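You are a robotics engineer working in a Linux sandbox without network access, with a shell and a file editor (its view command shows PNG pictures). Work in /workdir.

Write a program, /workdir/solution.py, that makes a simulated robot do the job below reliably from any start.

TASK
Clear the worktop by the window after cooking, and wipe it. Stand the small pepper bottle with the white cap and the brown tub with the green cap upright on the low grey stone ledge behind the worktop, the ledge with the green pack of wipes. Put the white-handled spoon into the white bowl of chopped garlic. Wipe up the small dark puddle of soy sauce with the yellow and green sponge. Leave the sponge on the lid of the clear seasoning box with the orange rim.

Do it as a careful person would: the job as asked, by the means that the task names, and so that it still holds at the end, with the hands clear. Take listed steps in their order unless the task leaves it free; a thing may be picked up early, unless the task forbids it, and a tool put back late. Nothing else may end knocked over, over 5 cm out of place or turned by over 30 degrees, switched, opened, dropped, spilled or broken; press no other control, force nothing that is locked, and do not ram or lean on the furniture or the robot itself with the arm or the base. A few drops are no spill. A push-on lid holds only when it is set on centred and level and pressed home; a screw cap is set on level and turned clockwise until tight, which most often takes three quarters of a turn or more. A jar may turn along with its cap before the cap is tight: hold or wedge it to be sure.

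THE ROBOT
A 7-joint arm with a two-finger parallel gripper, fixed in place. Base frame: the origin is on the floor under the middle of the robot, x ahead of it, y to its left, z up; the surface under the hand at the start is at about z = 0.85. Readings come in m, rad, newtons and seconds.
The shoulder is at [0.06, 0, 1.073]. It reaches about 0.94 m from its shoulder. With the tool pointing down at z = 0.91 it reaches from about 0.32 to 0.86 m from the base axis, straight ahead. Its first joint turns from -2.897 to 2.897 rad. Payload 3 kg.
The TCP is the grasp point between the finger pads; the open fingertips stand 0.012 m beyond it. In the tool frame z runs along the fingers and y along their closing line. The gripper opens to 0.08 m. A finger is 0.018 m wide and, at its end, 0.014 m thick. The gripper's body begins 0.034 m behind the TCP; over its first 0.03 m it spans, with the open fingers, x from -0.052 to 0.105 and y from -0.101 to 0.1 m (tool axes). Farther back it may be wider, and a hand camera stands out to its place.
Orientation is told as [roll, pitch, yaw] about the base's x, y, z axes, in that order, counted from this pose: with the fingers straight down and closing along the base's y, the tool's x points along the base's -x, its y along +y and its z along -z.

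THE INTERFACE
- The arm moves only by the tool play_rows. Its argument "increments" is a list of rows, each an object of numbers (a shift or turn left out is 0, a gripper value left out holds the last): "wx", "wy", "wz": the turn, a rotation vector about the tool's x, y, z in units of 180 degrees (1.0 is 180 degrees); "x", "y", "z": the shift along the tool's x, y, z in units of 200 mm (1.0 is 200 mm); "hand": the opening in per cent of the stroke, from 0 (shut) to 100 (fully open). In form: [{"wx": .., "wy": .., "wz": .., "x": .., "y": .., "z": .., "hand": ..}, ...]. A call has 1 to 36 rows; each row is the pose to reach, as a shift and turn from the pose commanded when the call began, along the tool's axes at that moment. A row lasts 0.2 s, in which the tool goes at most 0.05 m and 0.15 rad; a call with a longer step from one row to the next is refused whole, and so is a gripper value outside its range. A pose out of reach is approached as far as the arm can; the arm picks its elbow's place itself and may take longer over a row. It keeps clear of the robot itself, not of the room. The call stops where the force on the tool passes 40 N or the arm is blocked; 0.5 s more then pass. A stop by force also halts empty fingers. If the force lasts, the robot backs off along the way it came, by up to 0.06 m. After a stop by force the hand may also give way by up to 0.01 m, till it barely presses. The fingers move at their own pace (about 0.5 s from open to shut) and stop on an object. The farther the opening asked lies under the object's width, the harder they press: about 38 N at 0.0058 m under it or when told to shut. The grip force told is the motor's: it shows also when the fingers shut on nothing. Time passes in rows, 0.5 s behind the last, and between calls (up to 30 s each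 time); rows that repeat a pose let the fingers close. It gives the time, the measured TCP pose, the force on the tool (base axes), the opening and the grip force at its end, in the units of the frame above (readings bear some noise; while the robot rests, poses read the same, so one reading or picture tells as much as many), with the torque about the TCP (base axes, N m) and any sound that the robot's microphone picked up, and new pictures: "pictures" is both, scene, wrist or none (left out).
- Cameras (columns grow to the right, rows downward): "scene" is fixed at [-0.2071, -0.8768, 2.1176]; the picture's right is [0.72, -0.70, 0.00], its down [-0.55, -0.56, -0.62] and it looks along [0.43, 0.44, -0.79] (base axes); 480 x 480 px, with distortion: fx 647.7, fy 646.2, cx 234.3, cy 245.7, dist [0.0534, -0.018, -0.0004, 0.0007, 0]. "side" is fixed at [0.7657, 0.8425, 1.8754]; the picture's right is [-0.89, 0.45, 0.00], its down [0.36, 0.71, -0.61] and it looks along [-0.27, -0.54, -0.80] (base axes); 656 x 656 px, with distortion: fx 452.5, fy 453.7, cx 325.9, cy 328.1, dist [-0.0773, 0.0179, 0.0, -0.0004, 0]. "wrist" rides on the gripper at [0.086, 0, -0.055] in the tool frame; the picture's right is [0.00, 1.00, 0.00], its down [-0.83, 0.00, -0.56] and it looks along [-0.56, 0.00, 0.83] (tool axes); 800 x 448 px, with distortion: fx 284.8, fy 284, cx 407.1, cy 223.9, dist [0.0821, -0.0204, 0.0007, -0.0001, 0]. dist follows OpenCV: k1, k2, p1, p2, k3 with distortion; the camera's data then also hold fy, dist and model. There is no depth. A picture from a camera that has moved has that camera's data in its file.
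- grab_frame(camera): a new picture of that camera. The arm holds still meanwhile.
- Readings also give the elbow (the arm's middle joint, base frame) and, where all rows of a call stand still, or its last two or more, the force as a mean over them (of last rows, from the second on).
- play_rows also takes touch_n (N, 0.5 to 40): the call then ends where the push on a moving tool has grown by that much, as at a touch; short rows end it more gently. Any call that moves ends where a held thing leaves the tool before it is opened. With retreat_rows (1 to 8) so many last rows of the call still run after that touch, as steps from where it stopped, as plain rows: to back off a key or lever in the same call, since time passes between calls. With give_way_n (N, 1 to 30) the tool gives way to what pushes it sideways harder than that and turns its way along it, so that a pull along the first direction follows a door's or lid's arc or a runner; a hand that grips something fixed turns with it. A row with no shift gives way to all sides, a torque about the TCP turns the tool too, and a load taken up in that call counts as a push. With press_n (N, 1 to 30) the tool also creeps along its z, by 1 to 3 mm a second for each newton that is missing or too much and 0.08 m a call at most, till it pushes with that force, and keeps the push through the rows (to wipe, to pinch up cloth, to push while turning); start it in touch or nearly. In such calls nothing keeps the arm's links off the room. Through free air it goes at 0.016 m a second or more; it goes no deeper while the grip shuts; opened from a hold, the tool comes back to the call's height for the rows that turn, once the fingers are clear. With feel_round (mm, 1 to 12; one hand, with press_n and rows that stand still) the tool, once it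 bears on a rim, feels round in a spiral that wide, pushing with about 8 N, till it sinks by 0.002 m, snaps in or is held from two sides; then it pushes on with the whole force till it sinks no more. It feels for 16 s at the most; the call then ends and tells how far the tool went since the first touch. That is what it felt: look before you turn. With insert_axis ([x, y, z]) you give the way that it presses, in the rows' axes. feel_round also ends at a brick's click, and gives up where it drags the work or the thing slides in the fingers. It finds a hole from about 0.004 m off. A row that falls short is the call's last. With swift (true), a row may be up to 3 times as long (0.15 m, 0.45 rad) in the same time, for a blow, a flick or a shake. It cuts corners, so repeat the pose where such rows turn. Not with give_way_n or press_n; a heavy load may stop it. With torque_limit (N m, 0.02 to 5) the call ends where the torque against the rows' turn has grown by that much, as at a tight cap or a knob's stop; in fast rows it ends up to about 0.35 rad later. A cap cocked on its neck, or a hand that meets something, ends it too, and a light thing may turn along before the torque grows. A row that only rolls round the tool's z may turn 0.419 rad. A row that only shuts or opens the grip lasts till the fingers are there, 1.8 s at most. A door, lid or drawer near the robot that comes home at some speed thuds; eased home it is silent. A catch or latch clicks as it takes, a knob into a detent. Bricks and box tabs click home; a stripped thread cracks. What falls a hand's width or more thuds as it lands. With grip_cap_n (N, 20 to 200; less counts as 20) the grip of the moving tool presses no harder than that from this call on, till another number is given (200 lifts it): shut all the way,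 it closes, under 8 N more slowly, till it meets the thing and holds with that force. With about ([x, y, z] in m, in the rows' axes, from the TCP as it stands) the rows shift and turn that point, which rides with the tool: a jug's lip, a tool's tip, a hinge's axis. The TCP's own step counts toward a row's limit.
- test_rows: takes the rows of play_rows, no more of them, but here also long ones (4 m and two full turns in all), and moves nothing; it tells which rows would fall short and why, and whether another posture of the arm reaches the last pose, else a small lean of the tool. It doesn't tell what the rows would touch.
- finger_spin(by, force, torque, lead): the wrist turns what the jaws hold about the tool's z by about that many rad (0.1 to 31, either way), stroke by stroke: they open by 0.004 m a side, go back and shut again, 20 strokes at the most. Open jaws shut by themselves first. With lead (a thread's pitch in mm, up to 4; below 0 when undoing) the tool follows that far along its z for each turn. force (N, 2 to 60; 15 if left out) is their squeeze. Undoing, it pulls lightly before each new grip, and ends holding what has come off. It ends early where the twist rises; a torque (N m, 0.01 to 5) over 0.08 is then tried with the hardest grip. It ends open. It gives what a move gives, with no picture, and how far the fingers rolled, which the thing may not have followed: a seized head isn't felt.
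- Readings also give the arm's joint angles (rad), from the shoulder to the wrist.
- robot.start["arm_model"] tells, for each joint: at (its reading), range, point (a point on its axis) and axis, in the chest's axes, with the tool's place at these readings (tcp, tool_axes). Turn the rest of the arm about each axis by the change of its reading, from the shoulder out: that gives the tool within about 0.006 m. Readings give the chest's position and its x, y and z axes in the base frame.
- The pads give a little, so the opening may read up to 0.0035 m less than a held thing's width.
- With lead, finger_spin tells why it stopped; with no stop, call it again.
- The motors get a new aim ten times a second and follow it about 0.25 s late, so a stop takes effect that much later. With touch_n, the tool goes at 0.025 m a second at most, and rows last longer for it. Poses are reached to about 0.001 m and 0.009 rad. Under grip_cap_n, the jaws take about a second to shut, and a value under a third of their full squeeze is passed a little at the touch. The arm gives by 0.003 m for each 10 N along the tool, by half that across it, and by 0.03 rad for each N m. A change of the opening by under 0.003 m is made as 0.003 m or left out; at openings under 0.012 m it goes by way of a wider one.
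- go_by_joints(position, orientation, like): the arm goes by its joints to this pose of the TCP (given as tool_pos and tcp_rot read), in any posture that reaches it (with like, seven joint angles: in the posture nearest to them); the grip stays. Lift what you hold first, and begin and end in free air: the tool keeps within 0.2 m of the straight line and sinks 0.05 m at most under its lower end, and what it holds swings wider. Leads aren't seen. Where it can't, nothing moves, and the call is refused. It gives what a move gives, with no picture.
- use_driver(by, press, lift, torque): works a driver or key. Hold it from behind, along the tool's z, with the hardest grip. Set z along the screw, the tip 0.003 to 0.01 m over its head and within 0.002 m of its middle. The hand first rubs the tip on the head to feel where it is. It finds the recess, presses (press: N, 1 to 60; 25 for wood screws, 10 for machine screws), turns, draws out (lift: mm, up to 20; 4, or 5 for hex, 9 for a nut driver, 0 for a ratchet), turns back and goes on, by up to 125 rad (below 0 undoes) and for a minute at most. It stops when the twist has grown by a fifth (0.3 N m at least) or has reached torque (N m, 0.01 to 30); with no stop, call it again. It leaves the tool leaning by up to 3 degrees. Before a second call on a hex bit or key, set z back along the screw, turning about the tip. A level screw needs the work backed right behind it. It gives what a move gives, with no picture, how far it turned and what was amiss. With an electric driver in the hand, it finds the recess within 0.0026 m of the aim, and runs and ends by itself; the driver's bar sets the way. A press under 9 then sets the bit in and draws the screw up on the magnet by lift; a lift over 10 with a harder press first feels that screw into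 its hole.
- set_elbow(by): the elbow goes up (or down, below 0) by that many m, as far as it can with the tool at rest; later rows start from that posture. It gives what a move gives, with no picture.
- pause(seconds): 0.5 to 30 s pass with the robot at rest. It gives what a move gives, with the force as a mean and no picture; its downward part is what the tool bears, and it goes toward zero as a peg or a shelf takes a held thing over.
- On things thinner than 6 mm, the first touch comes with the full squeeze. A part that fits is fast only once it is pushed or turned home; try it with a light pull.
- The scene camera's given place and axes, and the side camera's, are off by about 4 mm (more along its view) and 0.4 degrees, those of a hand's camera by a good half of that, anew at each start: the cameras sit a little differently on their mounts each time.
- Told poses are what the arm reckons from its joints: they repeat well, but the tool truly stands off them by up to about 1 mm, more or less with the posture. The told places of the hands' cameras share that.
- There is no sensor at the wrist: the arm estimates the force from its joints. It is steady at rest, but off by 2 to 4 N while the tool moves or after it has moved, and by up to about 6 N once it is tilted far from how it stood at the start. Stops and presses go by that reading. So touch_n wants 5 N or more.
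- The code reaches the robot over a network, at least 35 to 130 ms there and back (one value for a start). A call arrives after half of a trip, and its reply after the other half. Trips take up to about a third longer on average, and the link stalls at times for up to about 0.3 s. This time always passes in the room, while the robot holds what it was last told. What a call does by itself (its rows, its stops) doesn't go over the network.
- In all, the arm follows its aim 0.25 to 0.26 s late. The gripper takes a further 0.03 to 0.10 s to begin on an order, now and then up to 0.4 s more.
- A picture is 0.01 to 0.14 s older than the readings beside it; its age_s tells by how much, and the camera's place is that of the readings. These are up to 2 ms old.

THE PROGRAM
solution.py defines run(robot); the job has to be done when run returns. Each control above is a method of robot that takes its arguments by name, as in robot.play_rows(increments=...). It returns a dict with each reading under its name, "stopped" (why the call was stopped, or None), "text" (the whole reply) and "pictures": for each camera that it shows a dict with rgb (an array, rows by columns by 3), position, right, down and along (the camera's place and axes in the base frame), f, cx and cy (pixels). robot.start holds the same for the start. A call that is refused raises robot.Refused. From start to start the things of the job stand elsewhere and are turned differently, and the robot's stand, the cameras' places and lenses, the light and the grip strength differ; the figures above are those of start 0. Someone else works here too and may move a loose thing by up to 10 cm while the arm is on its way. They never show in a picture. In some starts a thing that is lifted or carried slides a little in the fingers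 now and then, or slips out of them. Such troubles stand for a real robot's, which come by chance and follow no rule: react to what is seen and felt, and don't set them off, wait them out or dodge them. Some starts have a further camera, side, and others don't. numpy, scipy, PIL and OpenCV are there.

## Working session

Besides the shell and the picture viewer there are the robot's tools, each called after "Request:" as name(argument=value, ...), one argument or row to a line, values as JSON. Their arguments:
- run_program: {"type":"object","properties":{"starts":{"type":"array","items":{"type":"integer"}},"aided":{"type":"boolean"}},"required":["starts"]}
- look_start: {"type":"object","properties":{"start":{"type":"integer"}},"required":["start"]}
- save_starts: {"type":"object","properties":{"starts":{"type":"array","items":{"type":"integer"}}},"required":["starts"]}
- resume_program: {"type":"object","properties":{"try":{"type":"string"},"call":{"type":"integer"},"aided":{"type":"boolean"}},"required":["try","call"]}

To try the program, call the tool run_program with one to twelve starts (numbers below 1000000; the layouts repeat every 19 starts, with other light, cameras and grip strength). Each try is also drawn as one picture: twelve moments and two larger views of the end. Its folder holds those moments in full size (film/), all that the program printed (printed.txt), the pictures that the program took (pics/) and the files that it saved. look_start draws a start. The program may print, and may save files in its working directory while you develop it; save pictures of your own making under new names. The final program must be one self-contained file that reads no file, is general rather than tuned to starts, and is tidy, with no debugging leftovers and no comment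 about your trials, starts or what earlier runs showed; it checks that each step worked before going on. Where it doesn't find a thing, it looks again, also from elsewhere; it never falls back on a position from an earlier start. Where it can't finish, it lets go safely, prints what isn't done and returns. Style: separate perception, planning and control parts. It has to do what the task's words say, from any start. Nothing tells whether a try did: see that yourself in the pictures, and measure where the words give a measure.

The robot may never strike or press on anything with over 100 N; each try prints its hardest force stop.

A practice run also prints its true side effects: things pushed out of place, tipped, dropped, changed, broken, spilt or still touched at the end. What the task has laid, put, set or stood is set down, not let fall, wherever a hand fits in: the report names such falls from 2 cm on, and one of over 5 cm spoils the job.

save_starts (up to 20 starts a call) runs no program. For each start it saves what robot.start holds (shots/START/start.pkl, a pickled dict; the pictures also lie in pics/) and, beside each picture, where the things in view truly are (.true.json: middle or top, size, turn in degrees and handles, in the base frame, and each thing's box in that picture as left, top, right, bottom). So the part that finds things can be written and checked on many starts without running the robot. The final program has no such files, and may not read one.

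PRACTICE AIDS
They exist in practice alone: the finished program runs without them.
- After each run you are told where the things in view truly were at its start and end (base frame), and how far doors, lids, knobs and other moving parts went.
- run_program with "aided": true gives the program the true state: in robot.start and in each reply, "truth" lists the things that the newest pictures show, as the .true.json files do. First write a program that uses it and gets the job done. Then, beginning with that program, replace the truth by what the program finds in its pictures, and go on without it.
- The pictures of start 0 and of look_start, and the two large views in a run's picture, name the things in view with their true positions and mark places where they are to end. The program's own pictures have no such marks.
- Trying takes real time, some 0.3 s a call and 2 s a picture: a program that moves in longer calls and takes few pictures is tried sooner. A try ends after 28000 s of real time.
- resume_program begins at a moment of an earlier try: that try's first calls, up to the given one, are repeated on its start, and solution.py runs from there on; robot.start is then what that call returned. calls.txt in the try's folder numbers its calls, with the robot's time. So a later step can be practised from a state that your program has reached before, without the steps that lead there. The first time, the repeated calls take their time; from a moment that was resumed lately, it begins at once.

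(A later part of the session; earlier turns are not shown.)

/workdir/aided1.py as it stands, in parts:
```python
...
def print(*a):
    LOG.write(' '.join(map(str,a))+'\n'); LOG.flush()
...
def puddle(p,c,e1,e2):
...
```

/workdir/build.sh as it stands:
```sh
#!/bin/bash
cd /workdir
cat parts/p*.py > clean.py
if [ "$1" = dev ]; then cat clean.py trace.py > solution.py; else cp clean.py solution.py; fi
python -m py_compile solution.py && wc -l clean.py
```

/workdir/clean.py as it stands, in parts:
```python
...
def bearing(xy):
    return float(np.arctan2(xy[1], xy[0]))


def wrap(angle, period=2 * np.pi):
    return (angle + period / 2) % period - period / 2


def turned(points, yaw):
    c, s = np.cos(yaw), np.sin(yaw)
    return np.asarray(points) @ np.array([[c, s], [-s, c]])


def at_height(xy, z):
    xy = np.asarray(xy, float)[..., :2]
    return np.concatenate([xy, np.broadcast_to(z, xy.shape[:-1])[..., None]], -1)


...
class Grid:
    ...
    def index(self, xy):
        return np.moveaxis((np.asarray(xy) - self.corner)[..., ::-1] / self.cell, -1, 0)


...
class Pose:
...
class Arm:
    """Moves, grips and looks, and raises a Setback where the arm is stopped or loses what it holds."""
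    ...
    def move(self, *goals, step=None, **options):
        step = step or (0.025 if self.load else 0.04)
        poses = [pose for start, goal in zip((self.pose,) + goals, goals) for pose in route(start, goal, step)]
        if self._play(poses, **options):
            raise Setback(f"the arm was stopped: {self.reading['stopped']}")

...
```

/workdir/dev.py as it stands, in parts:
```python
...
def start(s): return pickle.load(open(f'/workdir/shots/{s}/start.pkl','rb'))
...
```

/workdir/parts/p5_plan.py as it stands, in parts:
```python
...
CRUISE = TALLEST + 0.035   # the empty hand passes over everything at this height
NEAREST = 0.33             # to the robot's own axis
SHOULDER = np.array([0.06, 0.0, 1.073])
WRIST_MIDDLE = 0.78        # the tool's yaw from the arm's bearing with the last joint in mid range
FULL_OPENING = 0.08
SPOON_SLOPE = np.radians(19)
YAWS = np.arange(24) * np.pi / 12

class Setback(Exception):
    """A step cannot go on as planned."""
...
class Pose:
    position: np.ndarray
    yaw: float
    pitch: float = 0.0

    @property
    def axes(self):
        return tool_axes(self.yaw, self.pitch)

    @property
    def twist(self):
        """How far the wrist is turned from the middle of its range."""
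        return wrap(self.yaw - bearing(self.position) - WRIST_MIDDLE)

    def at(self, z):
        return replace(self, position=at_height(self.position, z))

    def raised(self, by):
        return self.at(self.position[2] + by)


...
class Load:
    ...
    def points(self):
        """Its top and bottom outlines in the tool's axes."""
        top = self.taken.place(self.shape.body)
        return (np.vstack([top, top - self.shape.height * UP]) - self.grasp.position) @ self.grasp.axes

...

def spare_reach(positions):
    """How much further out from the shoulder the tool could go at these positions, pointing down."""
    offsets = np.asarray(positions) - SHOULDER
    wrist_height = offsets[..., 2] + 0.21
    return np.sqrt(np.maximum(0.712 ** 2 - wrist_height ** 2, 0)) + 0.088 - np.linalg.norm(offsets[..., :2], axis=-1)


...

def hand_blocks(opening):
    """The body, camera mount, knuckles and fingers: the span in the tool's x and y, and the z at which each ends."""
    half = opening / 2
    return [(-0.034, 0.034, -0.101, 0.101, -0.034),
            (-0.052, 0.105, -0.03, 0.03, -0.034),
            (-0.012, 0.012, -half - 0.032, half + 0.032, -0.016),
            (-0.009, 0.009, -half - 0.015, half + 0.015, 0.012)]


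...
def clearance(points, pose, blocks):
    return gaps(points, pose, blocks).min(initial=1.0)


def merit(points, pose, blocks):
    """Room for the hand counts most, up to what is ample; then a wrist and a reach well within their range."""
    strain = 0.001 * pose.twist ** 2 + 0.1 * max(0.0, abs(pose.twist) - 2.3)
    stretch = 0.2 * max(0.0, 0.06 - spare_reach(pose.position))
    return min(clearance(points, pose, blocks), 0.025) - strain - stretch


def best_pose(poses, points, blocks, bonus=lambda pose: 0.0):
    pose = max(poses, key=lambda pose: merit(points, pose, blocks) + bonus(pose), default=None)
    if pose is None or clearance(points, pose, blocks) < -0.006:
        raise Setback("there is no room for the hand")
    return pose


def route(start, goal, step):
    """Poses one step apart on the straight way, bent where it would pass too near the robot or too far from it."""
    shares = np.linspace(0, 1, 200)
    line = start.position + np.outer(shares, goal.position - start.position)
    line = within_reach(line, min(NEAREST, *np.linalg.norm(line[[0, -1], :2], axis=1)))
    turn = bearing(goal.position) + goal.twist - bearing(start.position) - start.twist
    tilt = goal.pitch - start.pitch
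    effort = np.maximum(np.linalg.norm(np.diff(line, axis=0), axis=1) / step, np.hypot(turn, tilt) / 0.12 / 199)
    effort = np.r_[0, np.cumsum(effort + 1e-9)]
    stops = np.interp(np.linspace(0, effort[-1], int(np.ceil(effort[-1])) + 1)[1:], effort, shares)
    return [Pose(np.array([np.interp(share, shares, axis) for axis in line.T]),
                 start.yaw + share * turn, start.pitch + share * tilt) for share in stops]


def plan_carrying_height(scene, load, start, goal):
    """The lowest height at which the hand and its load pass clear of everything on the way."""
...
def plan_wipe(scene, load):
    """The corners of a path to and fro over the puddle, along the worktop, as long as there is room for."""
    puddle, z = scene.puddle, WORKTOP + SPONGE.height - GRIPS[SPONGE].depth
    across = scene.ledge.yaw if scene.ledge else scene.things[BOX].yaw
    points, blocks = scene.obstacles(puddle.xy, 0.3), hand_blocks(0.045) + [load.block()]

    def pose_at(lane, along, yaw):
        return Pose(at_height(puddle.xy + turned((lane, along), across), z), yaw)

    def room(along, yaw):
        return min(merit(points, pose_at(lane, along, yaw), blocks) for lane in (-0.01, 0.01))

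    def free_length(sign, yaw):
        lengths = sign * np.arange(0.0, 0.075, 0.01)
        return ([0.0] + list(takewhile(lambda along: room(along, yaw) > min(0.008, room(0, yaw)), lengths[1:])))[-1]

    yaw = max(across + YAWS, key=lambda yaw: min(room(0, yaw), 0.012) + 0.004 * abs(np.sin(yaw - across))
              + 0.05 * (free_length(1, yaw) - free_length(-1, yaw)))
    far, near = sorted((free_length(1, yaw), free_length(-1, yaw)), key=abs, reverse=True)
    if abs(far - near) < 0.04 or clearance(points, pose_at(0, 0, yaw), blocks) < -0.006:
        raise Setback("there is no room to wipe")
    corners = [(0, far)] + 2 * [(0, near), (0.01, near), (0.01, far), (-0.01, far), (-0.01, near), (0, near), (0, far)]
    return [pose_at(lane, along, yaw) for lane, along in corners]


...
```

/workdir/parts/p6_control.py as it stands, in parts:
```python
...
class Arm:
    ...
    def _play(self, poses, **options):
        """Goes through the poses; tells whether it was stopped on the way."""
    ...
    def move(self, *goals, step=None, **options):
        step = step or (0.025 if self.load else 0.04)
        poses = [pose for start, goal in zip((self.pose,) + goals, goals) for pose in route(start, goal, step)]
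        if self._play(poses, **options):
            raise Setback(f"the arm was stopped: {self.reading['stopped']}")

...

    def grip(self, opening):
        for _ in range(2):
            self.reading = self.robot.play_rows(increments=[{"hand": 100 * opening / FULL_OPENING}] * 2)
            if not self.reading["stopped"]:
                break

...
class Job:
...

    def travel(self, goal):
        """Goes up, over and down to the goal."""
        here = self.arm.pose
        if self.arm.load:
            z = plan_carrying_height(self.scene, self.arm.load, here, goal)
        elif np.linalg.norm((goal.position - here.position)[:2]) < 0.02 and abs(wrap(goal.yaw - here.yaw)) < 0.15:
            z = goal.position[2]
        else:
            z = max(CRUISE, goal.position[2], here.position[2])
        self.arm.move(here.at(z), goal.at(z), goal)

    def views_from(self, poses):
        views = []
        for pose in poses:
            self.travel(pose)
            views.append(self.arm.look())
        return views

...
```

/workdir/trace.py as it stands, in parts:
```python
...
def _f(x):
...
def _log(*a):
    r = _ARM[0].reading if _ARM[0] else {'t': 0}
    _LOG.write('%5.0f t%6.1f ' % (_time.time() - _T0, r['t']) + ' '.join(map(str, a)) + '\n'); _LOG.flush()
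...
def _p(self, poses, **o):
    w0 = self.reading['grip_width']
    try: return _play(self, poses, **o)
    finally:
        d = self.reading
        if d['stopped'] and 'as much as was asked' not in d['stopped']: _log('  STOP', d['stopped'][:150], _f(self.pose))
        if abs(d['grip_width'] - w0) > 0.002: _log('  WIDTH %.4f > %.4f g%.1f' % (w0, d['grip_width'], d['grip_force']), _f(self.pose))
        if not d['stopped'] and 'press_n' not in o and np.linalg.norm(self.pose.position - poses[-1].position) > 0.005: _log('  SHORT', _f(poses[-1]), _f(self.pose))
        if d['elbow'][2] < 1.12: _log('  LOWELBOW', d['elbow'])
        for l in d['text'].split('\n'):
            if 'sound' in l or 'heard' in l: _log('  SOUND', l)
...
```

```bash
cd /workdir && cat > probe.py <<'EOF'
exec_marker = None
def run(robot):
    st = robot.start
    print('start', st['tool_pos'], st['tcp_rot'], np.round(st['joint angles'], 2), st['elbow'])
    print(st['text'][:900])
    arm = Arm(robot)
    goal = Pose(np.array([0.583, 0.489, 0.995]), np.radians(92))
    try: arm.move(goal, step=0.025)
    except Setback as e: print('setback', e)
    print(arm.reading['text'][:1200])
    for k in range(2):
        r = robot.set_elbow(by=0.1); arm.reading = r
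        print('elbow', np.round(r['joint angles'], 2), r['elbow'], r['text'][:200])
    try: arm.move(goal, step=0.025)
    except Setback as e: print('setback', e)
    print(arm.reading['text'][:1200])
EOF
cat clean.py probe.py > solution.py
```

```text
(no output)
```

Request:
resume_program(
  try="runs/011_start50",
  call=55,
)

```text
start 50: the program ran to its end; ended at 114 s after 4 calls; force stops 0; side effects: chicken tin is still touched; sponge was laid on the spill, not wiped over it; picture: runs/012_start50/film.png
truly, at the start (base frame, m): white pepper bottle middle [0.41, 0.09, 0.903], turned -90.0 degrees; stone ledge top [0.69, 0.43, 0.885], turned -90.0 degrees; chicken powder tub middle [0.319, 0.43, 0.895], turned -12.0 degrees; white-handled spoon middle [0.413, 0.247, 0.934], turned 112.0 degrees; white bowl middle [0.362, -0.04, 0.884], turned -96.0 degrees; sponge middle [0.315, -0.431, 0.866]; seasoning box top top [0.386, 0.206, 0.932], turned -90.0 degrees; lid middle [0.41, 0.09, 0.951], turned -90.0 degrees; lid middle [0.554, 0.134, 0.973], turned -90.0 degrees; seasoning box lid middle [0.386, 0.206, 0.93], turned to -0.0 degrees (shut 0.0, open 105.0); seasoning box clasp middle [0.484, 0.206, 0.935], turned to 88.0 degrees (shut 0.0, open 90.0); five-spice jar middle [0.554, 0.134, 0.933], turned -90.0 degrees; sugar cup middle [0.422, 0.174, 0.889], turned -90.0 degrees; salt cup middle [0.343, 0.174, 0.889], turned -90.0 degrees; little plastic spoon middle [0.381, 0.206, 0.886], turned -142.0 degrees; seasoning box middle [0.389, 0.206, 0.889], turned -90.0 degrees
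truly, at the end (base frame, m): white pepper bottle middle [0.676, 0.113, 0.938], turned -141.0 degrees; chicken powder tub middle [0.478, 0.463, 0.975], turned -20.0 degrees; white-handled spoon middle [0.413, 0.247, 0.934], turned 112.0 degrees; white bowl middle [0.362, -0.04, 0.884], turned -96.0 degrees; sponge middle [0.315, -0.431, 0.866]; seasoning box top top [0.386, 0.206, 0.932], turned -90.0 degrees; lid middle [0.478, 0.463, 1.015], turned -20.0 degrees; wipes pack lid middle [0.572, 0.346, 0.951], turned to -0.0 degrees (shut 0.0, open 150.0); wipes lid frame middle [0.572, 0.347, 0.947], turned -90.0 degrees; kitchen wipes pack middle [0.57, 0.347, 0.915]; stock cup middle [0.422, 0.236, 0.889], turned -90.0 degrees; seasoning box clasp middle [0.484, 0.206, 0.935], turned to 88.0 degrees (shut 0.0, open 90.0); seasoning box lid middle [0.386, 0.206, 0.93], turned to -0.0 degrees (shut 0.0, open 105.0); pepper cup middle [0.343, 0.236, 0.889], turned -90.0 degrees; seasoning box middle [0.389, 0.206, 0.889], turned -90.0 degrees; little plastic spoon middle [0.381, 0.206, 0.886], turned -142.0 degrees
truly, parts that move: seasoning box lid turns from 0 (shut) to 105 (open) degrees: -0 at the start, -0 to -0 on the way, -0 at the end; seasoning box clasp turns from 0 (shut) to 90 (open) degrees: 88 at the start, 88 to 88 on the way, 88 at the end; light switch rocker turns from -7 (shut) to 7 (open) degrees: 7 at the start, 7 to 7 on the way, 7 at the end; wipes pack lid turns from 0 (shut) to 150 (open) degrees: -0 at the start, -0 to -0 on the way, -0 at the end
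start [0.4755, 0.4638, 0.9944] [-0.002, -0.003, 1.698] [ 2.86 -1.1  -1.6   1.8  -1.12  1.44 -0.22] [0.355, -0.0009, 1.214]
t: 110.2
tool_pos: [0.4755, 0.4638, 0.9944]
tcp_rot: [-0.002, -0.003, 1.698]
contact_force: [0.2, 0.7, -0.1]
wrist_torque: [-0.05, -0.26, 0.08]
grip_width: 0.0542
grip_force: 30.1
joint angles: [2.855, -1.1, -1.602, 1.796, -1.117, 1.438, -0.225]
elbow: [0.355, -0.0009, 1.214]
out of reach, approached as far as the arm can: row 11 (row 11: joint 1 at its end (1 is at the shoulder); short by 0.012 m and 0.017 rad)
joints allow a turn about the tool's z of: [2.269, -3.316]
chest position: [0.0001, 0.0, 1.0729]
chest axes: [[1.0, -0.0001, 0.0], [0.0001, 1.0, 0.0], [0.0, 0.0, 1.0]]
setback the arm fell short
t: 111.0
tool_pos: [0.4766, 0.4641, 0.9952]
tcp_rot: [-0.002, -0.005, 1.698]
contact_force: [0.0, -0.3, 0.2]
wrist_torque: [0.03, -0.21, 0.07]
grip_width: 0.0542
grip_force: 30.2
joint angles: [2.855, -1.1, -1.602, 1.791, -1.115, 1.438, -0.229]
elbow: [0.3541, -0.0009, 1.2139]
out of reach, approached as far as the arm can: row 1 (row 1: joint 1 at its end (1 is at the shoulder); short by 0.02 m and 0.017 rad)
joints allow a turn about the tool's z of: [2.269, -3.316]
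chest position: [0.0, 0.0, 1.0729]
chest axes: [[1.0, 0.0, 0.0], [0.0, 1.0, 0.0], [0.0, 0.0, 1.0]]
elbow [ 2.86 -1.08 -1.61  1.79 -1.1   1.43 -0.24] [0.3531, -0.0001, 1.218] t: 112.0
tool_pos: [0.4768, 0.464, 0.9951]
tcp_rot: [-0.002, -0.005, 1.698]
contact_force: [-0.3, 0.4, 0.5]
wrist_torque: [0.11, -0.19, 0.12]
grip_width: 0.0542
grip_force: 29.8
joint angles: [2.855, 
elbow [ 2.86 -1.08 -1.61  1.79 -1.1   1.42 -0.24] [0.3531, -0.0001, 1.218] t: 112.9
tool_pos: [0.4767, 0.464, 0.9951]
tcp_rot: [-0.002, -0.005, 1.698]
contact_force: [-0.3, 0.4, 0.5]
wrist_torque: [0.12, -0.2, 0.12]
grip_width: 0.0542
grip_force: 29.9
joint angles: [2.855, -
setback the arm fell short
t: 113.7
tool_pos: [0.4776, 0.4634, 0.9947]
tcp_rot: [-0.002, -0.005, 1.698]
contact_force: [-0.8, 0.5, 0.8]
wrist_torque: [0.02, -0.31, 0.03]
grip_width: 0.0542
grip_force: 29.5
joint angles: [2.855, -1.112, -1.595, 1.789, -1.127, 1.449, -0.227]
elbow: [0.3562, -0.001, 1.2109]
out of reach, approached as far as the arm can: row 1 (row 1: joint 1 at its end (1 is at the shoulder); short by 0.021 m and 0.017 rad)
joints allow a turn about the tool's z of: [2.269, -3.316]
chest position: [0.0, 0.0, 1.0729]
chest axes: [[1.0, 0.0, 0.0], [0.0, 1.0, 0.0], [0.0, 0.0, 1.0]]
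```

```bash
cd /workdir && python - <<'EOF'
p='parts/p5_plan.py'; s=open(p).read()
s=s.replace("NEAREST = 0.33             # to the robot's own axis\n","NEAREST = 0.277            # to the shoulder's upright axis\n")
s=s.replace('''    @property
    def twist(self):
        """How far the wrist is turned from the middle of its range."""
        return wrap(self.yaw - bearing(self.position) - WRIST_MIDDLE)
''','''    @property
    def swing(self):
        """The way that the arm points."""
        return bearing(self.position - SHOULDER)

    @property
    def twist(self):
        """How far the wrist is turned from the middle of its range."""
        return wrap(self.yaw - self.swing - WRIST_MIDDLE)
''')
a=s.index("def spare_reach("); b=s.index("def hand_blocks(")
s=s[:a]+'''def farthest(z):
    """How far from the shoulder's upright axis the tool gets at this height, pointing down."""
    wrist_height = z + 0.21 - SHOULDER[2]
    return np.sqrt(np.maximum(0.712 ** 2 - wrist_height ** 2, 0)) + 0.088


def radius_of(positions):
    return np.linalg.norm((positions - SHOULDER)[..., :2], axis=-1)


def spare_reach(positions):
    """How far these positions lie inside the ring that the arm reaches."""
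    radius = radius_of(positions)
    return np.minimum(radius - NEAREST, farthest(positions[..., 2]) - radius)


def within_reach(positions):
    """The positions, moved level to where the arm can get."""
    radius, z = radius_of(positions), positions[..., 2]
    scale = np.clip(radius, NEAREST, farthest(z)) / radius
    return at_height(SHOULDER + (positions - SHOULDER) * scale[..., None], z)


def is_reachable(pose):
    return spare_reach(pose.position) > 0


'''+s[b:]
s=s.replace("0.2 * max(0.0, 0.06 - spare_reach(pose.position))","0.2 * max(0.0, 0.04 - spare_reach(pose.position))")
s=s.replace('''    line = start.position + np.outer(shares, goal.position - start.position)
    line = within_reach(line, min(NEAREST, *np.linalg.norm(line[[0, -1], :2], axis=1)))
    turn = bearing(goal.position) + goal.twist - bearing(start.position) - start.twist
''','''    line = within_reach(start.position + np.outer(shares, goal.position - start.position))
    line[0] = start.position if np.linalg.norm(line[0] - start.position) < 0.02 else line[0]
    turn = goal.swing + goal.twist - start.swing - start.twist
''')
s=s.replace("return Pose(at_height(puddle.xy + turned((lane, along), across), z), yaw)","return Pose(within_reach(at_height(puddle.xy + turned((lane, along), across), z)), yaw)")
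open(p,'w').write(s)
p='parts/p6_control.py'; s=open(p).read()
s=s.replace('''    def grip(self, opening):''','''    def unwind(self):
        """Brings the arm back into its upright plane, out of which it drifts on its way."""
        joints, pose = self.reading["joint angles"], self.pose
        if abs(joints[2]) > 0.25:
            upright = [pose.swing, 0.0, 0.0, joints[3], 0.0, joints[5], -WRIST_MIDDLE - float(pose.twist)]
            with suppress(self.robot.Refused):
                self.reading = self.robot.go_by_joints(position=self.reading["tool_pos"],
                                                       orientation=self.reading["tcp_rot"], like=upright)

    def grip(self, opening):''')
a=s.index("    def travel(self, goal):"); b=s.index("    def views_from(")
s=s[:a]+'''    def travel(self, goal):
        """Goes up, over and down to the goal."""
        arm, here = self.arm, self.arm.pose
        if arm.load:
            z = plan_carrying_height(self.scene, arm.load, here, goal)
            arm.move(here.at(z), goal.at(z), goal)
        elif np.linalg.norm((goal.position - here.position)[:2]) < 0.02 and abs(wrap(goal.yaw - here.yaw)) < 0.15:
            arm.move(goal)
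        else:
            z = max(CRUISE, goal.position[2], here.position[2])
            arm.move(here.at(z), goal.at(z))
            arm.unwind()
            if goal.position[2] < z - 0.005:
                arm.move(goal)

'''+s[b:]
open(p,'w').write(s)
p='trace.py'; s=open(p).read()
s=s.replace("        if d['elbow'][2] < 1.12:","        _log('      q', np.round(d['joint angles'], 2), _f(self.pose), 'elb%.2f' % d['elbow'][2])\n        for l in d['text'].split('\\n'):\n            if 'out of reach' in l: _log('  SHORT', l)\n        if d['elbow'][2] < 1.12:")
s+='''
_unw = Arm.unwind
def _u(self):
    q0 = np.array(self.reading['joint angles']); t0 = self.reading['t']; p0 = self.pose.position
    _unw(self); d = self.reading
    if abs(q0[2]) > 0.25: _log('   unwind', np.round(q0, 2), np.round(d['joint angles'], 2), '%.1fs' % (d['t'] - t0), '%.4f' % np.linalg.norm(self.pose.position - p0), d['stopped'] or '', 'SHORT' if abs(d['joint angles'][2]) > 0.2 else '')
Arm.unwind = _u
'''
open(p,'w').write(s)
EOF
./build.sh dev; python t13.py | tail -10
```

```text
1187 clean.py
start26 
  pepper(0.07 -0.11 0.931 y60 tw0.3 c5) (0.29 -0.10 0.966 y32 tw-0.2 c31) h1.10 
  tub(-0.02 0.19 0.915 y30 tw-0.9 c27) (0.20 0.28 0.950 y92 tw0.3 c32) h1.04 
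  spoon(-0.02 0.04 0.946 y-54 tw-2.1 c48)  gl(-0.06 -0.11 1.068 y-15 tw-1.0 c48) (-0.09 -0.12 0.939 y-75 tw-2.0 c34) h1.02 True 
  sponge(-0.04 -0.67 0.873 y-12 tw0.0 c26) (-0.07 -0.39 0.873 y92 tw1.6 c15) (-0.07 -0.53 0.873 y92 tw1.7 c15) h0.93 (0.00 -0.00 0.955 y90 tw0.5 c42) 1s
start29 
  pepper(0.02 -0.12 0.931 y75 tw0.1 c12) (0.29 -0.10 0.966 y32 tw-0.5 c29) h1.11 
  tub(-0.07 0.21 0.915 y105 tw-0.1 c36) (0.20 0.28 0.950 y92 tw-0.0 c27) h1.01 
  spoon(-0.02 0.00 0.946 y152 tw1.1 c52)  gl(0.04 -0.17 1.068 y-180 tw2.1 c52) (0.01 -0.18 0.930 y-75 tw-2.4 c48) h1.07 True 
  sponge(-0.07 -0.71 0.873 y-8 tw0.2 c67) (-0.05 -0.41 0.873 y62 tw0.9 c17) (-0.07 -0.53 0.873 y62 tw1.2 c17) h0.91 (-0.00 -0.00 0.955 y60 tw-0.5 c41) 1s
```

```bash
cd /workdir && python - <<'EOF'
p='parts/p5_plan.py'; s=open(p).read()
s=s.replace('''    line = within_reach(start.position + np.outer(shares, goal.position - start.position))
    line[0] = start.position if np.linalg.norm(line[0] - start.position) < 0.02 else line[0]
''','''    line = start.position + np.outer(shares, goal.position - start.position)
    line[1:] = within_reach(line[1:])
''')
a=s.index("def merit("); b=s.index("def best_pose(")
s=s[:a]+'''def strain(pose):
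    """What it costs, in terms of room, to bring the wrist or the reach near the end of its range."""
    return (0.001 * pose.twist ** 2 + 0.1 * max(0.0, abs(pose.twist) - 2.2)
            + 0.2 * max(0.0, 0.04 - spare_reach(pose.position)))


def merit(points, pose, blocks):
    return min(clearance(points, pose, blocks), AMPLE) - strain(pose)


'''+s[b:]
s=s.replace("FULL_OPENING = 0.08\n","FULL_OPENING = 0.08\nAMPLE = 0.025              # more room than this round the hand is no gain\n")
s=s.replace("return min(merit(points, pose_at(lane, along, yaw), blocks) for lane in (-0.01, 0.01))","return min(clearance(points, pose_at(lane, along, yaw), blocks) for lane in (-0.01, 0.01))")
s=s.replace("room(along, yaw) > min(0.008, room(0, yaw))","room(along, yaw) >= min(0.01, room(0, yaw))")
s=s.replace('''min(room(0, yaw), 0.012) + 0.004 * abs(np.sin(yaw - across))
              + 0.05''','''min(room(0, yaw), 0.014) - strain(pose_at(0, 0, yaw))
              + 0.004 * abs(np.sin(yaw - across)) + 0.05''')
open(p,'w').write(s)
p='parts/p6_control.py'; s=open(p).read()
s=s.replace('''        poses = [pose for start, goal in zip((self.pose,) + goals, goals) for pose in route(start, goal, step)]
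''','''        poses = [self.pose]
        for goal in goals:
            poses += route(poses[-1], goal, step)
''').replace("        if self._play(poses, **options):\n            raise Setback(f\"the arm was","        if self._play(poses[1:], **options):\n            raise Setback(f\"the arm was")
open(p,'w').write(s)
EOF
./build.sh dev; python t13.py | grep sponge
```

```text
1193 clean.py
  sponge(-0.07 -0.63 0.873 y-28 tw-0.2 c68) (-0.08 -0.39 0.873 y62 tw0.9 c14) (-0.07 -0.53 0.873 y62 tw1.2 c14) h0.91 (-0.00 0.00 0.955 y60 tw-0.3 c44) 1s
  sponge(-0.04 -0.71 0.873 y-27 tw-0.3 c20) (-0.07 -0.53 0.873 y76 tw1.3 c12) (-0.08 -0.41 0.873 y76 tw1.2 c12) h0.91 (-0.00 0.00 0.955 y75 tw0.2 c46) 2s
  sponge(-0.06 -0.75 0.873 y-18 tw0.1 c45) (-0.08 -0.39 0.873 y61 tw1.1 c19) (-0.07 -0.53 0.873 y61 tw1.3 c19) h0.91 (0.00 -0.00 0.955 y60 tw-0.0 c42) 1s
  sponge(-0.08 -0.69 0.873 y15 tw0.6 c68) (-0.07 -0.52 0.873 y17 tw0.5 c8) (-0.07 -0.45 0.873 y17 tw0.4 c8) h0.91 (-0.00 0.00 0.955 y30 tw-0.7 c52) 1s
  sponge(-0.07 -0.58 0.873 y-50 tw-0.6 c57) (-0.07 -0.52 0.873 y77 tw1.6 c12) (-0.08 -0.42 0.873 y77 tw1.5 c12) h0.91 (-0.00 0.00 0.955 y75 tw0.4 c49) 1s
  sponge(-0.04 -0.57 0.873 y-32 tw-0.5 c25) (-0.07 -0.53 0.873 y61 tw1.1 c16) (-0.08 -0.41 0.873 y61 tw0.9 c16) h0.91 (0.00 -0.00 0.955 y60 tw-0.1 c54) 1s
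  sponge(-0.09 -0.67 0.873 y-51 tw-0.5 c40) (-0.07 -0.53 0.873 y62 tw1.3 c12) (-0.08 -0.40 0.873 y62 tw1.2 c12) h0.91 (-0.00 -0.00 0.955 y60 tw0.1 c41) 1s
  sponge(-0.06 -0.70 0.873 y-69 tw-0.8 c37) (-0.08 -0.53 0.873 y61 tw1.3 c18) (-0.08 -0.43 0.873 y61 tw1.2 c18) h0.91 (-0.00 -0.00 0.955 y60 tw0.3 c41) 1s
  sponge(-0.09 -0.62 0.873 y-53 tw-0.6 c29) (-0.07 -0.52 0.873 y62 tw1.3 c12) (-0.08 -0.40 0.873 y62 tw1.2 c12) h0.91 (-0.00 0.00 0.955 y60 tw-0.1 c44) 1s
  sponge(-0.06 -0.67 0.873 y10 tw0.5 c64) (-0.07 -0.53 0.873 y61 tw1.3 c11) (-0.07 -0.40 0.873 y61 tw1.1 c11) h0.91 (0.00 0.01 0.955 y60 tw0.1 c54) 1s
  sponge(-0.04 -0.67 0.873 y-12 tw0.0 c26) (-0.07 -0.39 0.873 y-43 tw-0.8 c19) (-0.07 -0.53 0.873 y-43 tw-0.6 c19) h0.94 (0.00 -0.00 0.955 y0 tw-1.0 c53) 1s
  sponge(-0.07 -0.71 0.873 y-8 tw0.2 c67) (-0.05 -0.41 0.873 y62 tw0.9 c18) (-0.07 -0.53 0.873 y62 tw1.2 c18) h0.91 (-0.00 -0.00 0.955 y60 tw-0.5 c41) 1s
```

Request:
run_program(
  starts=[48,50,54,55,56,57],
)

```text
start 48: the program ran to its end; ended at 333 s after 182 calls; force stops 0; side effects: none; picture: runs/013_start48/film.png
truly, at the start (base frame, m): white pepper bottle middle [0.36, 0.14, 0.903], turned -90.0 degrees; stone ledge top [0.64, 0.48, 0.885], turned -90.0 degrees; chicken powder tub middle [0.27, 0.461, 0.895], turned 133.0 degrees; white-handled spoon middle [0.281, 0.282, 0.934], turned 152.0 degrees; white bowl middle [0.365, -0.004, 0.884], turned -2.0 degrees; sponge middle [0.267, -0.456, 0.866]; seasoning box top top [0.336, 0.256, 0.932], turned -90.0 degrees; lid middle [0.582, 0.004, 1.111], turned -125.0 degrees; soy sauce bottle middle [0.582, 0.004, 1.001], turned -125.0 degrees; light switch rocker middle [0.55, -0.106, 0.967], turned to 7.0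 degrees (shut -7.0, open 7.0); lid middle [0.36, 0.14, 0.951], turned -90.0 degrees; lid middle [0.504, 0.183, 0.973], turned -90.0 degrees; starch bag middle [0.495, -0.172, 0.934], turned -87.0 degrees; five-spice jar middle [0.504, 0.183, 0.933], turned -90.0 degrees; crumpled tissue middle [0.409, -0.183, 0.872], its own corners [[0.377, -0.193, 0.854], [0.407, -0.193, 0.853], [0.459, -0.178, 0.851], [0.411, -0.151, 0.864]], 26% lying open; seasoning box clasp middle [0.434, 0.256, 0.935], turned to 88.0 degrees (shut 0.0, open 90.0)
truly, at the end (base frame, m): white pepper bottle middle [0.625, 0.235, 0.938], turned -119.0 degrees; stone ledge top [0.64, 0.48, 0.885], turned -90.0 degrees; chicken powder tub middle [0.539, 0.553, 0.93], turned 119.0 degrees; white-handled spoon middle [0.376, -0.042, 0.915], turned 106.0 degrees; white bowl middle [0.364, -0.003, 0.884], turned -4.0 degrees; sponge middle [0.34, 0.256, 0.949]; seasoning box top top [0.336, 0.256, 0.932], turned -90.0 degrees; seasoning box lid middle [0.336, 0.256, 0.93], turned to -0.0 degrees (shut 0.0, open 105.0); seasoning box clasp middle [0.434, 0.256, 0.935], turned to 88.0 degrees (shut 0.0, open 90.0); lid middle [0.504, 0.183, 0.973], turned -90.0 degrees; stock cup middle [0.372, 0.286, 0.889], turned -90.0 degrees; little plastic spoon middle [0.331, 0.256, 0.886], turned -143.0 degrees; sugar cup middle [0.372, 0.224, 0.889], turned -90.0 degrees; seasoning box middle [0.339, 0.256, 0.889], turned -90.0 degrees; pepper cup middle [0.293, 0.286, 0.889], turned -90.0 degrees; five-spice jar middle [0.504, 0.183, 0.933], turned -90.0 degrees
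truly, parts that move: light switch rocker turns from -7 (shut) to 7 (open) degrees: 7 at the start, 7 to 7 on the way, 7 at the end; seasoning box clasp turns from 0 (shut) to 90 (open) degrees: 88 at the start, 88 to 88 on the way, 88 at the end; seasoning box lid turns from 0 (shut) to 105 (open) degrees: -0 at the start, -0 to -0 on the way, -0 at the end; wipes pack lid turns from 0 (shut) to 150 (open) degrees: -0 at the start, -0 to -0 on the way, -0 at the end; narrow cupboard door turns from 0 (shut) to 108 (open) degrees: 0 at the start, 0 to 0 on the way, 0 at the end; hob power key slides from 0 (shut) to 2 (open) mm: -0 at the start, -0 to -0 on the way, -0 at the end
All done.

start 50: the program ran to its end; ended at 285 s after 147 calls; force stops 0; side effects: none; picture: runs/013_start50/film.png
truly, at the start (base frame, m): white pepper bottle middle [0.41, 0.09, 0.903], turned -90.0 degrees; stone ledge top [0.69, 0.43, 0.885], turned -90.0 degrees; chicken powder tub middle [0.319, 0.43, 0.895], turned -12.0 degrees; white-handled spoon middle [0.413, 0.247, 0.934], turned 112.0 degrees; white bowl middle [0.362, -0.04, 0.884], turned -96.0 degrees; sponge middle [0.315, -0.431, 0.866]; seasoning box top top [0.386, 0.206, 0.932], turned -90.0 degrees; lid middle [0.41, 0.09, 0.951], turned -90.0 degrees; lid middle [0.554, 0.134, 0.973], turned -90.0 degrees; seasoning box lid middle [0.386, 0.206, 0.93], turned to -0.0 degrees (shut 0.0, open 105.0); seasoning box clasp middle [0.484, 0.206, 0.935], turned to 88.0 degrees (shut 0.0, open 90.0); five-spice jar middle [0.554, 0.134, 0.933], turned -90.0 degrees; sugar cup middle [0.422, 0.174, 0.889], turned -90.0 degrees; salt cup middle [0.343, 0.174, 0.889], turned -90.0 degrees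; little plastic spoon middle [0.381, 0.206, 0.886], turned -142.0 degrees; seasoning box middle [0.389, 0.206, 0.889], turned -90.0 degrees
truly, at the end (base frame, m): white pepper bottle middle [0.676, 0.109, 0.938], turned -142.0 degrees; stone ledge top [0.69, 0.43, 0.885], turned -90.0 degrees; chicken powder tub middle [0.583, 0.507, 0.93], turned -25.0 degrees; white-handled spoon middle [0.352, 0.0, 0.914], turned -75.0 degrees; white bowl middle [0.362, -0.04, 0.884], turned -96.0 degrees; sponge middle [0.388, 0.209, 0.949]; seasoning box top top [0.386, 0.206, 0.932], turned -90.0 degrees; seasoning box lid middle [0.386, 0.206, 0.93], turned to -0.0 degrees (shut 0.0, open 105.0); seasoning box clasp middle [0.484, 0.206, 0.935], turned to 88.0 degrees (shut 0.0, open 90.0); lid middle [0.554, 0.134, 0.973], turned -90.0 degrees; stock cup middle [0.422, 0.236, 0.889], turned -90.0 degrees; little plastic spoon middle [0.381, 0.206, 0.886], turned -142.0 degrees; sugar cup middle [0.422, 0.174, 0.889], turned -90.0 degrees; seasoning box middle [0.388, 0.206, 0.889], turned -90.0 degrees; pepper cup middle [0.343, 0.236, 0.889], turned -90.0 degrees; salt cup middle [0.343, 0.174, 0.889], turned -90.0 degrees
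truly, parts that move: seasoning box lid turns from 0 (shut) to 105 (open) degrees: -0 at the start, -0 to -0 on the way, -0 at the end; seasoning box clasp turns from 0 (shut) to 90 (open) degrees: 88 at the start, 88 to 88 on the way, 88 at the end; light switch rocker turns from -7 (shut) to 7 (open) degrees: 7 at the start, 7 to 7 on the way, 7 at the end; wipes pack lid turns from 0 (shut) to 150 (open) degrees: -0 at the start, -0 to -0 on the way, -0 at the end; narrow cupboard door turns from 0 (shut) to 108 (open) degrees: 0 at the start, 0 to 0 on the way, 0 at the end; window handle turns from 0 (shut) to 90 (open) degrees: 0 at the start, 0 to 0 on the way, 0 at the end
All done.

start 54: the program ran to its end; ended at 305 s after 154 calls; force stops 0; side effects: none; picture: runs/013_start54/film.png
truly, at the start (base frame, m): white pepper bottle middle [0.46, -0.06, 0.903], turned -90.0 degrees; stone ledge top [0.74, 0.28, 0.885], turned -90.0 degrees; chicken powder tub middle [0.398, 0.253, 0.895], turned 6.0 degrees; white-handled spoon middle [0.468, 0.054, 0.94], turned -77.0 degrees; white bowl middle [0.387, -0.227, 0.884], turned 62.0 degrees; sponge middle [0.374, -0.528, 0.866]; seasoning box top top [0.436, 0.056, 0.932], turned -90.0 degrees; lid middle [0.46, -0.06, 0.951], turned -90.0 degrees; lid middle [0.682, -0.196, 1.111], turned -125.0 degrees; lid middle [0.603, -0.017, 0.973], turned -90.0 degrees; seasoning box lid middle [0.436, 0.056, 0.93], turned to -0.0 degrees (shut 0.0, open 105.0); soy sauce bottle middle [0.682, -0.196, 1.001], turned -125.0 degrees; salt cup middle [0.393, 0.024, 0.889], turned -90.0 degrees; seasoning box clasp middle [0.534, 0.056, 0.935], turned to 88.0 degrees (shut 0.0, open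 90.0); five-spice jar middle [0.603, -0.017, 0.933], turned -90.0 degrees; light switch rocker middle [0.65, -0.306, 0.967], turned to 7.0 degrees (shut -7.0, open 7.0)
truly, at the end (base frame, m): white pepper bottle middle [0.73, -0.04, 0.938], turned -118.0 degrees; stone ledge top [0.74, 0.28, 0.885], turned -90.0 degrees; chicken powder tub middle [0.635, 0.336, 0.93], turned -8.0 degrees; white-handled spoon middle [0.396, -0.19, 0.916], turned -105.0 degrees; white bowl middle [0.386, -0.229, 0.884], turned 63.0 degrees; sponge middle [0.436, 0.056, 0.949]; seasoning box top top [0.436, 0.056, 0.932], turned -90.0 degrees; seasoning box lid middle [0.436, 0.056, 0.93], turned to -0.0 degrees (shut 0.0, open 105.0); seasoning box clasp middle [0.534, 0.056, 0.935], turned to 88.0 degrees (shut 0.0, open 90.0); lid middle [0.603, -0.017, 0.973], turned -90.0 degrees; stock cup middle [0.472, 0.086, 0.889], turned -90.0 degrees; little plastic spoon middle [0.431, 0.056, 0.886], turned -142.0 degrees; sugar cup middle [0.472, 0.024, 0.889], turned -90.0 degrees; seasoning box middle [0.439, 0.056, 0.889], turned -90.0 degrees; five-spice jar middle [0.603, -0.017, 0.933], turned -90.0 degrees; pepper cup middle [0.393, 0.086, 0.889], turned -90.0 degrees
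truly, parts that move: seasoning box lid turns from 0 (shut) to 105 (open) degrees: -0 at the start, -0 to -0 on the way, -0 at the end; seasoning box clasp turns from 0 (shut) to 90 (open) degrees: 88 at the start, 88 to 88 on the way, 88 at the end; light switch rocker turns from -7 (shut) to 7 (open) degrees: 7 at the start, 7 to 7 on the way, 7 at the end; wipes pack lid turns from 0 (shut) to 150 (open) degrees: -0 at the start, -0 to -0 on the way, -0 at the end; narrow cupboard door turns from 0 (shut) to 108 (open) degrees: 0 at the start, 0 to 0 on the way, 0 at the end; window handle turns from 0 (shut) to 90 (open) degrees: 0 at the start, 0 to 0 on the way, 0 at the end
All done.

start 55: the program ran to its end; ended at 358 s after 220 calls; force stops 0; side effects: none; picture: runs/013_start55/film.png
truly, at the start (base frame, m): white pepper bottle middle [0.339, 0.34, 0.903], turned -138.0 degrees; stone ledge top [0.325, 0.792, 0.885], turned -45.0 degrees; chicken powder tub middle [0.08, 0.551, 0.895], turned 35.0 degrees; white-handled spoon middle [0.279, 0.39, 0.94], turned -144.0 degrees; white bowl middle [0.474, 0.228, 0.884], turned 26.0 degrees; sponge middle [0.648, -0.009, 0.866]; seasoning box top top [0.268, 0.419, 0.932], turned -45.0 degrees; lid middle [0.339, 0.34, 0.951], turned -138.0 degrees; seasoning box lid middle [0.268, 0.419, 0.93], turned to -0.0 degrees (shut 0.0, open 105.0); salt cup middle [0.261, 0.365, 0.889], turned -45.0 degrees; seasoning box clasp middle [0.338, 0.488, 0.935], turned to 88.0 degrees (shut 0.0, open 90.0); pepper cup middle [0.217, 0.409, 0.889], turned -45.0 degrees; little plastic spoon middle [0.265, 0.415, 0.886], turned -97.0 degrees; seasoning box middle [0.27, 0.421, 0.889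], turned -45.0 degrees; sugar cup middle [0.317, 0.421, 0.889], turned -45.0 degrees; lid middle [0.438, 0.486, 0.973], turned -45.0 degrees
truly, at the end (base frame, m): white pepper bottle middle [0.54, 0.549, 0.938], turned 164.0 degrees; stone ledge top [0.325, 0.792, 0.885], turned -45.0 degrees; chicken powder tub middle [0.212, 0.754, 0.93], turned 36.0 degrees; white-handled spoon middle [0.464, 0.269, 0.914], turned -74.0 degrees; white bowl middle [0.474, 0.228, 0.884], turned 26.0 degrees; sponge middle [0.271, 0.421, 0.949]; seasoning box top top [0.268, 0.419, 0.932], turned -45.0 degrees; lid middle [0.621, 0.414, 1.111], turned -80.0 degrees; soy sauce bottle middle [0.621, 0.414, 1.001], turned -80.0 degrees; lid middle [0.438, 0.486, 0.973], turned -45.0 degrees; lid middle [0.54, 0.549, 0.986], turned 164.0 degrees; light switch rocker middle [0.676, 0.314, 0.967], turned to 7.0 degrees (shut -7.0, open 7.0); five-spice jar middle [0.438, 0.486, 0.933], turned -45.0 degrees; seasoning box clasp middle [0.338, 0.488, 0.935], turned to 88.0 degrees (shut 0.0, open 90.0); starch bag middle [0.684, 0.229, 0.934], turned -42.0 degrees; seasoning box lid middle [0.268, 0.419, 0.93], turned to -0.0 degrees (shut 0.0, open 105.0)
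truly, parts that move: seasoning box lid turns from 0 (shut) to 105 (open) degrees: -0 at the start, -0 to -0 on the way, -0 at the end; seasoning box clasp turns from 0 (shut) to 90 (open) degrees: 88 at the start, 88 to 88 on the way, 88 at the end; wipes pack lid turns from 0 (shut) to 150 (open) degrees: -0 at the start, -0 to -0 on the way, -0 at the end; light switch rocker turns from -7 (shut) to 7 (open) degrees: 7 at the start, 7 to 7 on the way, 7 at the end; narrow cupboard door turns from 0 (shut) to 108 (open) degrees: 0 at the start, 0 to 0 on the way, 0 at the end
Not done: stand the tub on the ledge (a move was refused: row 1 steps farther than a row can; nothing moved).
Not done: put the spoon into the bowl (a move was refused: row 1 steps farther than a row can; nothing moved).
Not done: leave the sponge on the lid (a move was refused: row 1 steps farther than a row can; nothing moved).

start 56: the program ran to its end; ended at 278 s after 145 calls; force stops 0; side effects: none; picture: runs/013_start56/film.png
truly, at the start (base frame, m): white pepper bottle middle [0.409, -0.068, 0.903], turned -31.0 degrees; stone ledge top [0.74, 0.28, 0.885], turned -90.0 degrees; chicken powder tub middle [0.363, 0.228, 0.895], turned -30.0 degrees; white-handled spoon middle [0.436, 0.064, 0.94], turned -131.0 degrees; white bowl middle [0.377, -0.192, 0.884], turned -1.0 degrees; sponge middle [0.351, -0.615, 0.866]; seasoning box top top [0.436, 0.056, 0.932], turned -90.0 degrees; lid middle [0.363, 0.228, 0.935], turned -30.0 degrees; wipes pack lid middle [0.622, 0.196, 0.951], turned to -0.0 degrees (shut 0.0, open 150.0); wipes lid frame middle [0.622, 0.197, 0.947], turned -90.0 degrees; seasoning box lid middle [0.436, 0.056, 0.93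], turned to -0.0 degrees (shut 0.0, open 105.0); seasoning box clasp middle [0.534, 0.056, 0.935], turned to 88.0 degrees (shut 0.0, open 90.0); kitchen wipes pack middle [0.62, 0.197, 0.915]; stock cup middle [0.472, 0.086, 0.889], turned -90.0 degrees; lid middle [0.603, -0.017, 0.973], turned -90.0 degrees; pepper cup middle [0.393, 0.086, 0.889], turned -90.0 degrees
truly, at the end (base frame, m): white pepper bottle middle [0.707, 0.018, 0.938], turned -31.0 degrees; stone ledge top [0.74, 0.28, 0.885], turned -90.0 degrees; chicken powder tub middle [0.639, 0.335, 0.93], turned -28.0 degrees; white-handled spoon middle [0.388, -0.159, 0.918], turned -105.0 degrees; white bowl middle [0.376, -0.195, 0.884], turned -1.0 degrees; sponge middle [0.44, 0.059, 0.949]; seasoning box top top [0.436, 0.056, 0.932], turned -90.0 degrees; seasoning box lid middle [0.436, 0.056, 0.93], turned to -0.0 degrees (shut 0.0, open 105.0); seasoning box clasp middle [0.534, 0.056, 0.935], turned to 88.0 degrees (shut 0.0, open 90.0); lid middle [0.603, -0.017, 0.973], turned -90.0 degrees; stock cup middle [0.472, 0.086, 0.889], turned -90.0 degrees; sugar cup middle [0.472, 0.024, 0.889], turned -90.0 degrees; seasoning box middle [0.439, 0.056, 0.889], turned -90.0 degrees; five-spice jar middle [0.603, -0.017, 0.933], turned -90.0 degrees; pepper cup middle [0.393, 0.086, 0.889], turned -90.0 degrees; salt cup middle [0.393, 0.024, 0.889], turned -90.0 degrees
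truly, parts that move: wipes pack lid turns from 0 (shut) to 150 (open) degrees: -0 at the start, -0 to -0 on the way, -0 at the end; seasoning box lid turns from 0 (shut) to 105 (open) degrees: -0 at the start, -0 to -0 on the way, -0 at the end; seasoning box clasp turns from 0 (shut) to 90 (open) degrees: 88 at the start, 88 to 88 on the way, 88 at the end; light switch rocker turns from -7 (shut) to 7 (open) degrees: 7 at the start, 7 to 7 on the way, 7 at the end
All done.

start 57: the program ran to its end; ended at 282 s after 151 calls; force stops 0; side effects: none; picture: runs/013_start57/film.png
truly, at the start (base frame, m): white pepper bottle middle [0.45, -0.131, 0.903], turned -42.0 degrees; stone ledge top [0.74, 0.23, 0.885], turned -90.0 degrees; chicken powder tub middle [0.411, 0.188, 0.895], turned 97.0 degrees; white-handled spoon middle [0.448, 0.044, 0.934], turned 91.0 degrees; white bowl middle [0.442, -0.291, 0.884], turned -80.0 degrees; sponge middle [0.377, -0.697, 0.866]; seasoning box top top [0.436, 0.006, 0.932], turned -90.0 degrees; lid middle [0.45, -0.131, 0.951], turned -42.0 degrees; lid middle [0.682, -0.246, 1.111], turned -125.0 degrees; crumpled tissue middle [0.509, -0.433, 0.872], its own corners [[0.477, -0.443, 0.854], [0.507, -0.443, 0.853], [0.559, -0.428, 0.851], [0.511, -0.401, 0.864]], 26% lying open; light switch rocker middle [0.651, -0.356, 0.967], turned to 7.0 degrees (shut -7.0, open 7.0); starch bag middle [0.595, -0.422, 0.934], turned -87.0 degrees; soy sauce bottle middle [0.682, -0.246, 1.001], turned -125.0 degrees
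truly, at the end (base frame, m): white pepper bottle middle [0.726, -0.091, 0.938], turned -85.0 degrees; stone ledge top [0.74, 0.23, 0.885], turned -90.0 degrees; chicken powder tub middle [0.636, 0.307, 0.93], turned 24.0 degrees; white-handled spoon middle [0.441, -0.248, 0.914], turned -90.0 degrees; white bowl middle [0.442, -0.291, 0.884], turned -80.0 degrees; sponge middle [0.439, 0.007, 0.949]; seasoning box top top [0.436, 0.006, 0.932], turned -90.0 degrees; seasoning box lid middle [0.436, 0.006, 0.93], turned to -0.0 degrees (shut 0.0, open 105.0); seasoning box clasp middle [0.534, 0.006, 0.935], turned to 88.0 degrees (shut 0.0, open 90.0); lid middle [0.604, -0.066, 0.973], turned -90.0 degrees; sugar cup middle [0.472, -0.026, 0.889], turned -90.0 degrees; stock cup middle [0.472, 0.036, 0.889], turned -90.0 degrees; five-spice jar middle [0.604, -0.066, 0.933], turned -90.0 degrees; seasoning box middle [0.438, 0.006, 0.889], turned -90.0 degrees; salt cup middle [0.393, -0.026, 0.889], turned -90.0 degrees; pepper cup middle [0.393, 0.036, 0.889], turned -90.0 degrees
truly, parts that move: light switch rocker turns from -7 (shut) to 7 (open) degrees: 7 at the start, 7 to 7 on the way, 7 at the end; seasoning box lid turns from 0 (shut) to 105 (open) degrees: -0 at the start, -0 to -0 on the way, -0 at the end; seasoning box clasp turns from 0 (shut) to 90 (open) degrees: 88 at the start, 88 to 88 on the way, 88 at the end; wipes pack lid turns from 0 (shut) to 150 (open) degrees: -0 at the start, -0 to -0 on the way, -0 at the end; hob power key slides from 0 (shut) to 2 (open) mm: -0 at the start, -0 to -0 on the way, -0 at the end; window handle turns from 0 (shut) to 90 (open) degrees: 0 at the start, 0 to 0 on the way, 0 at the end
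All done.
```

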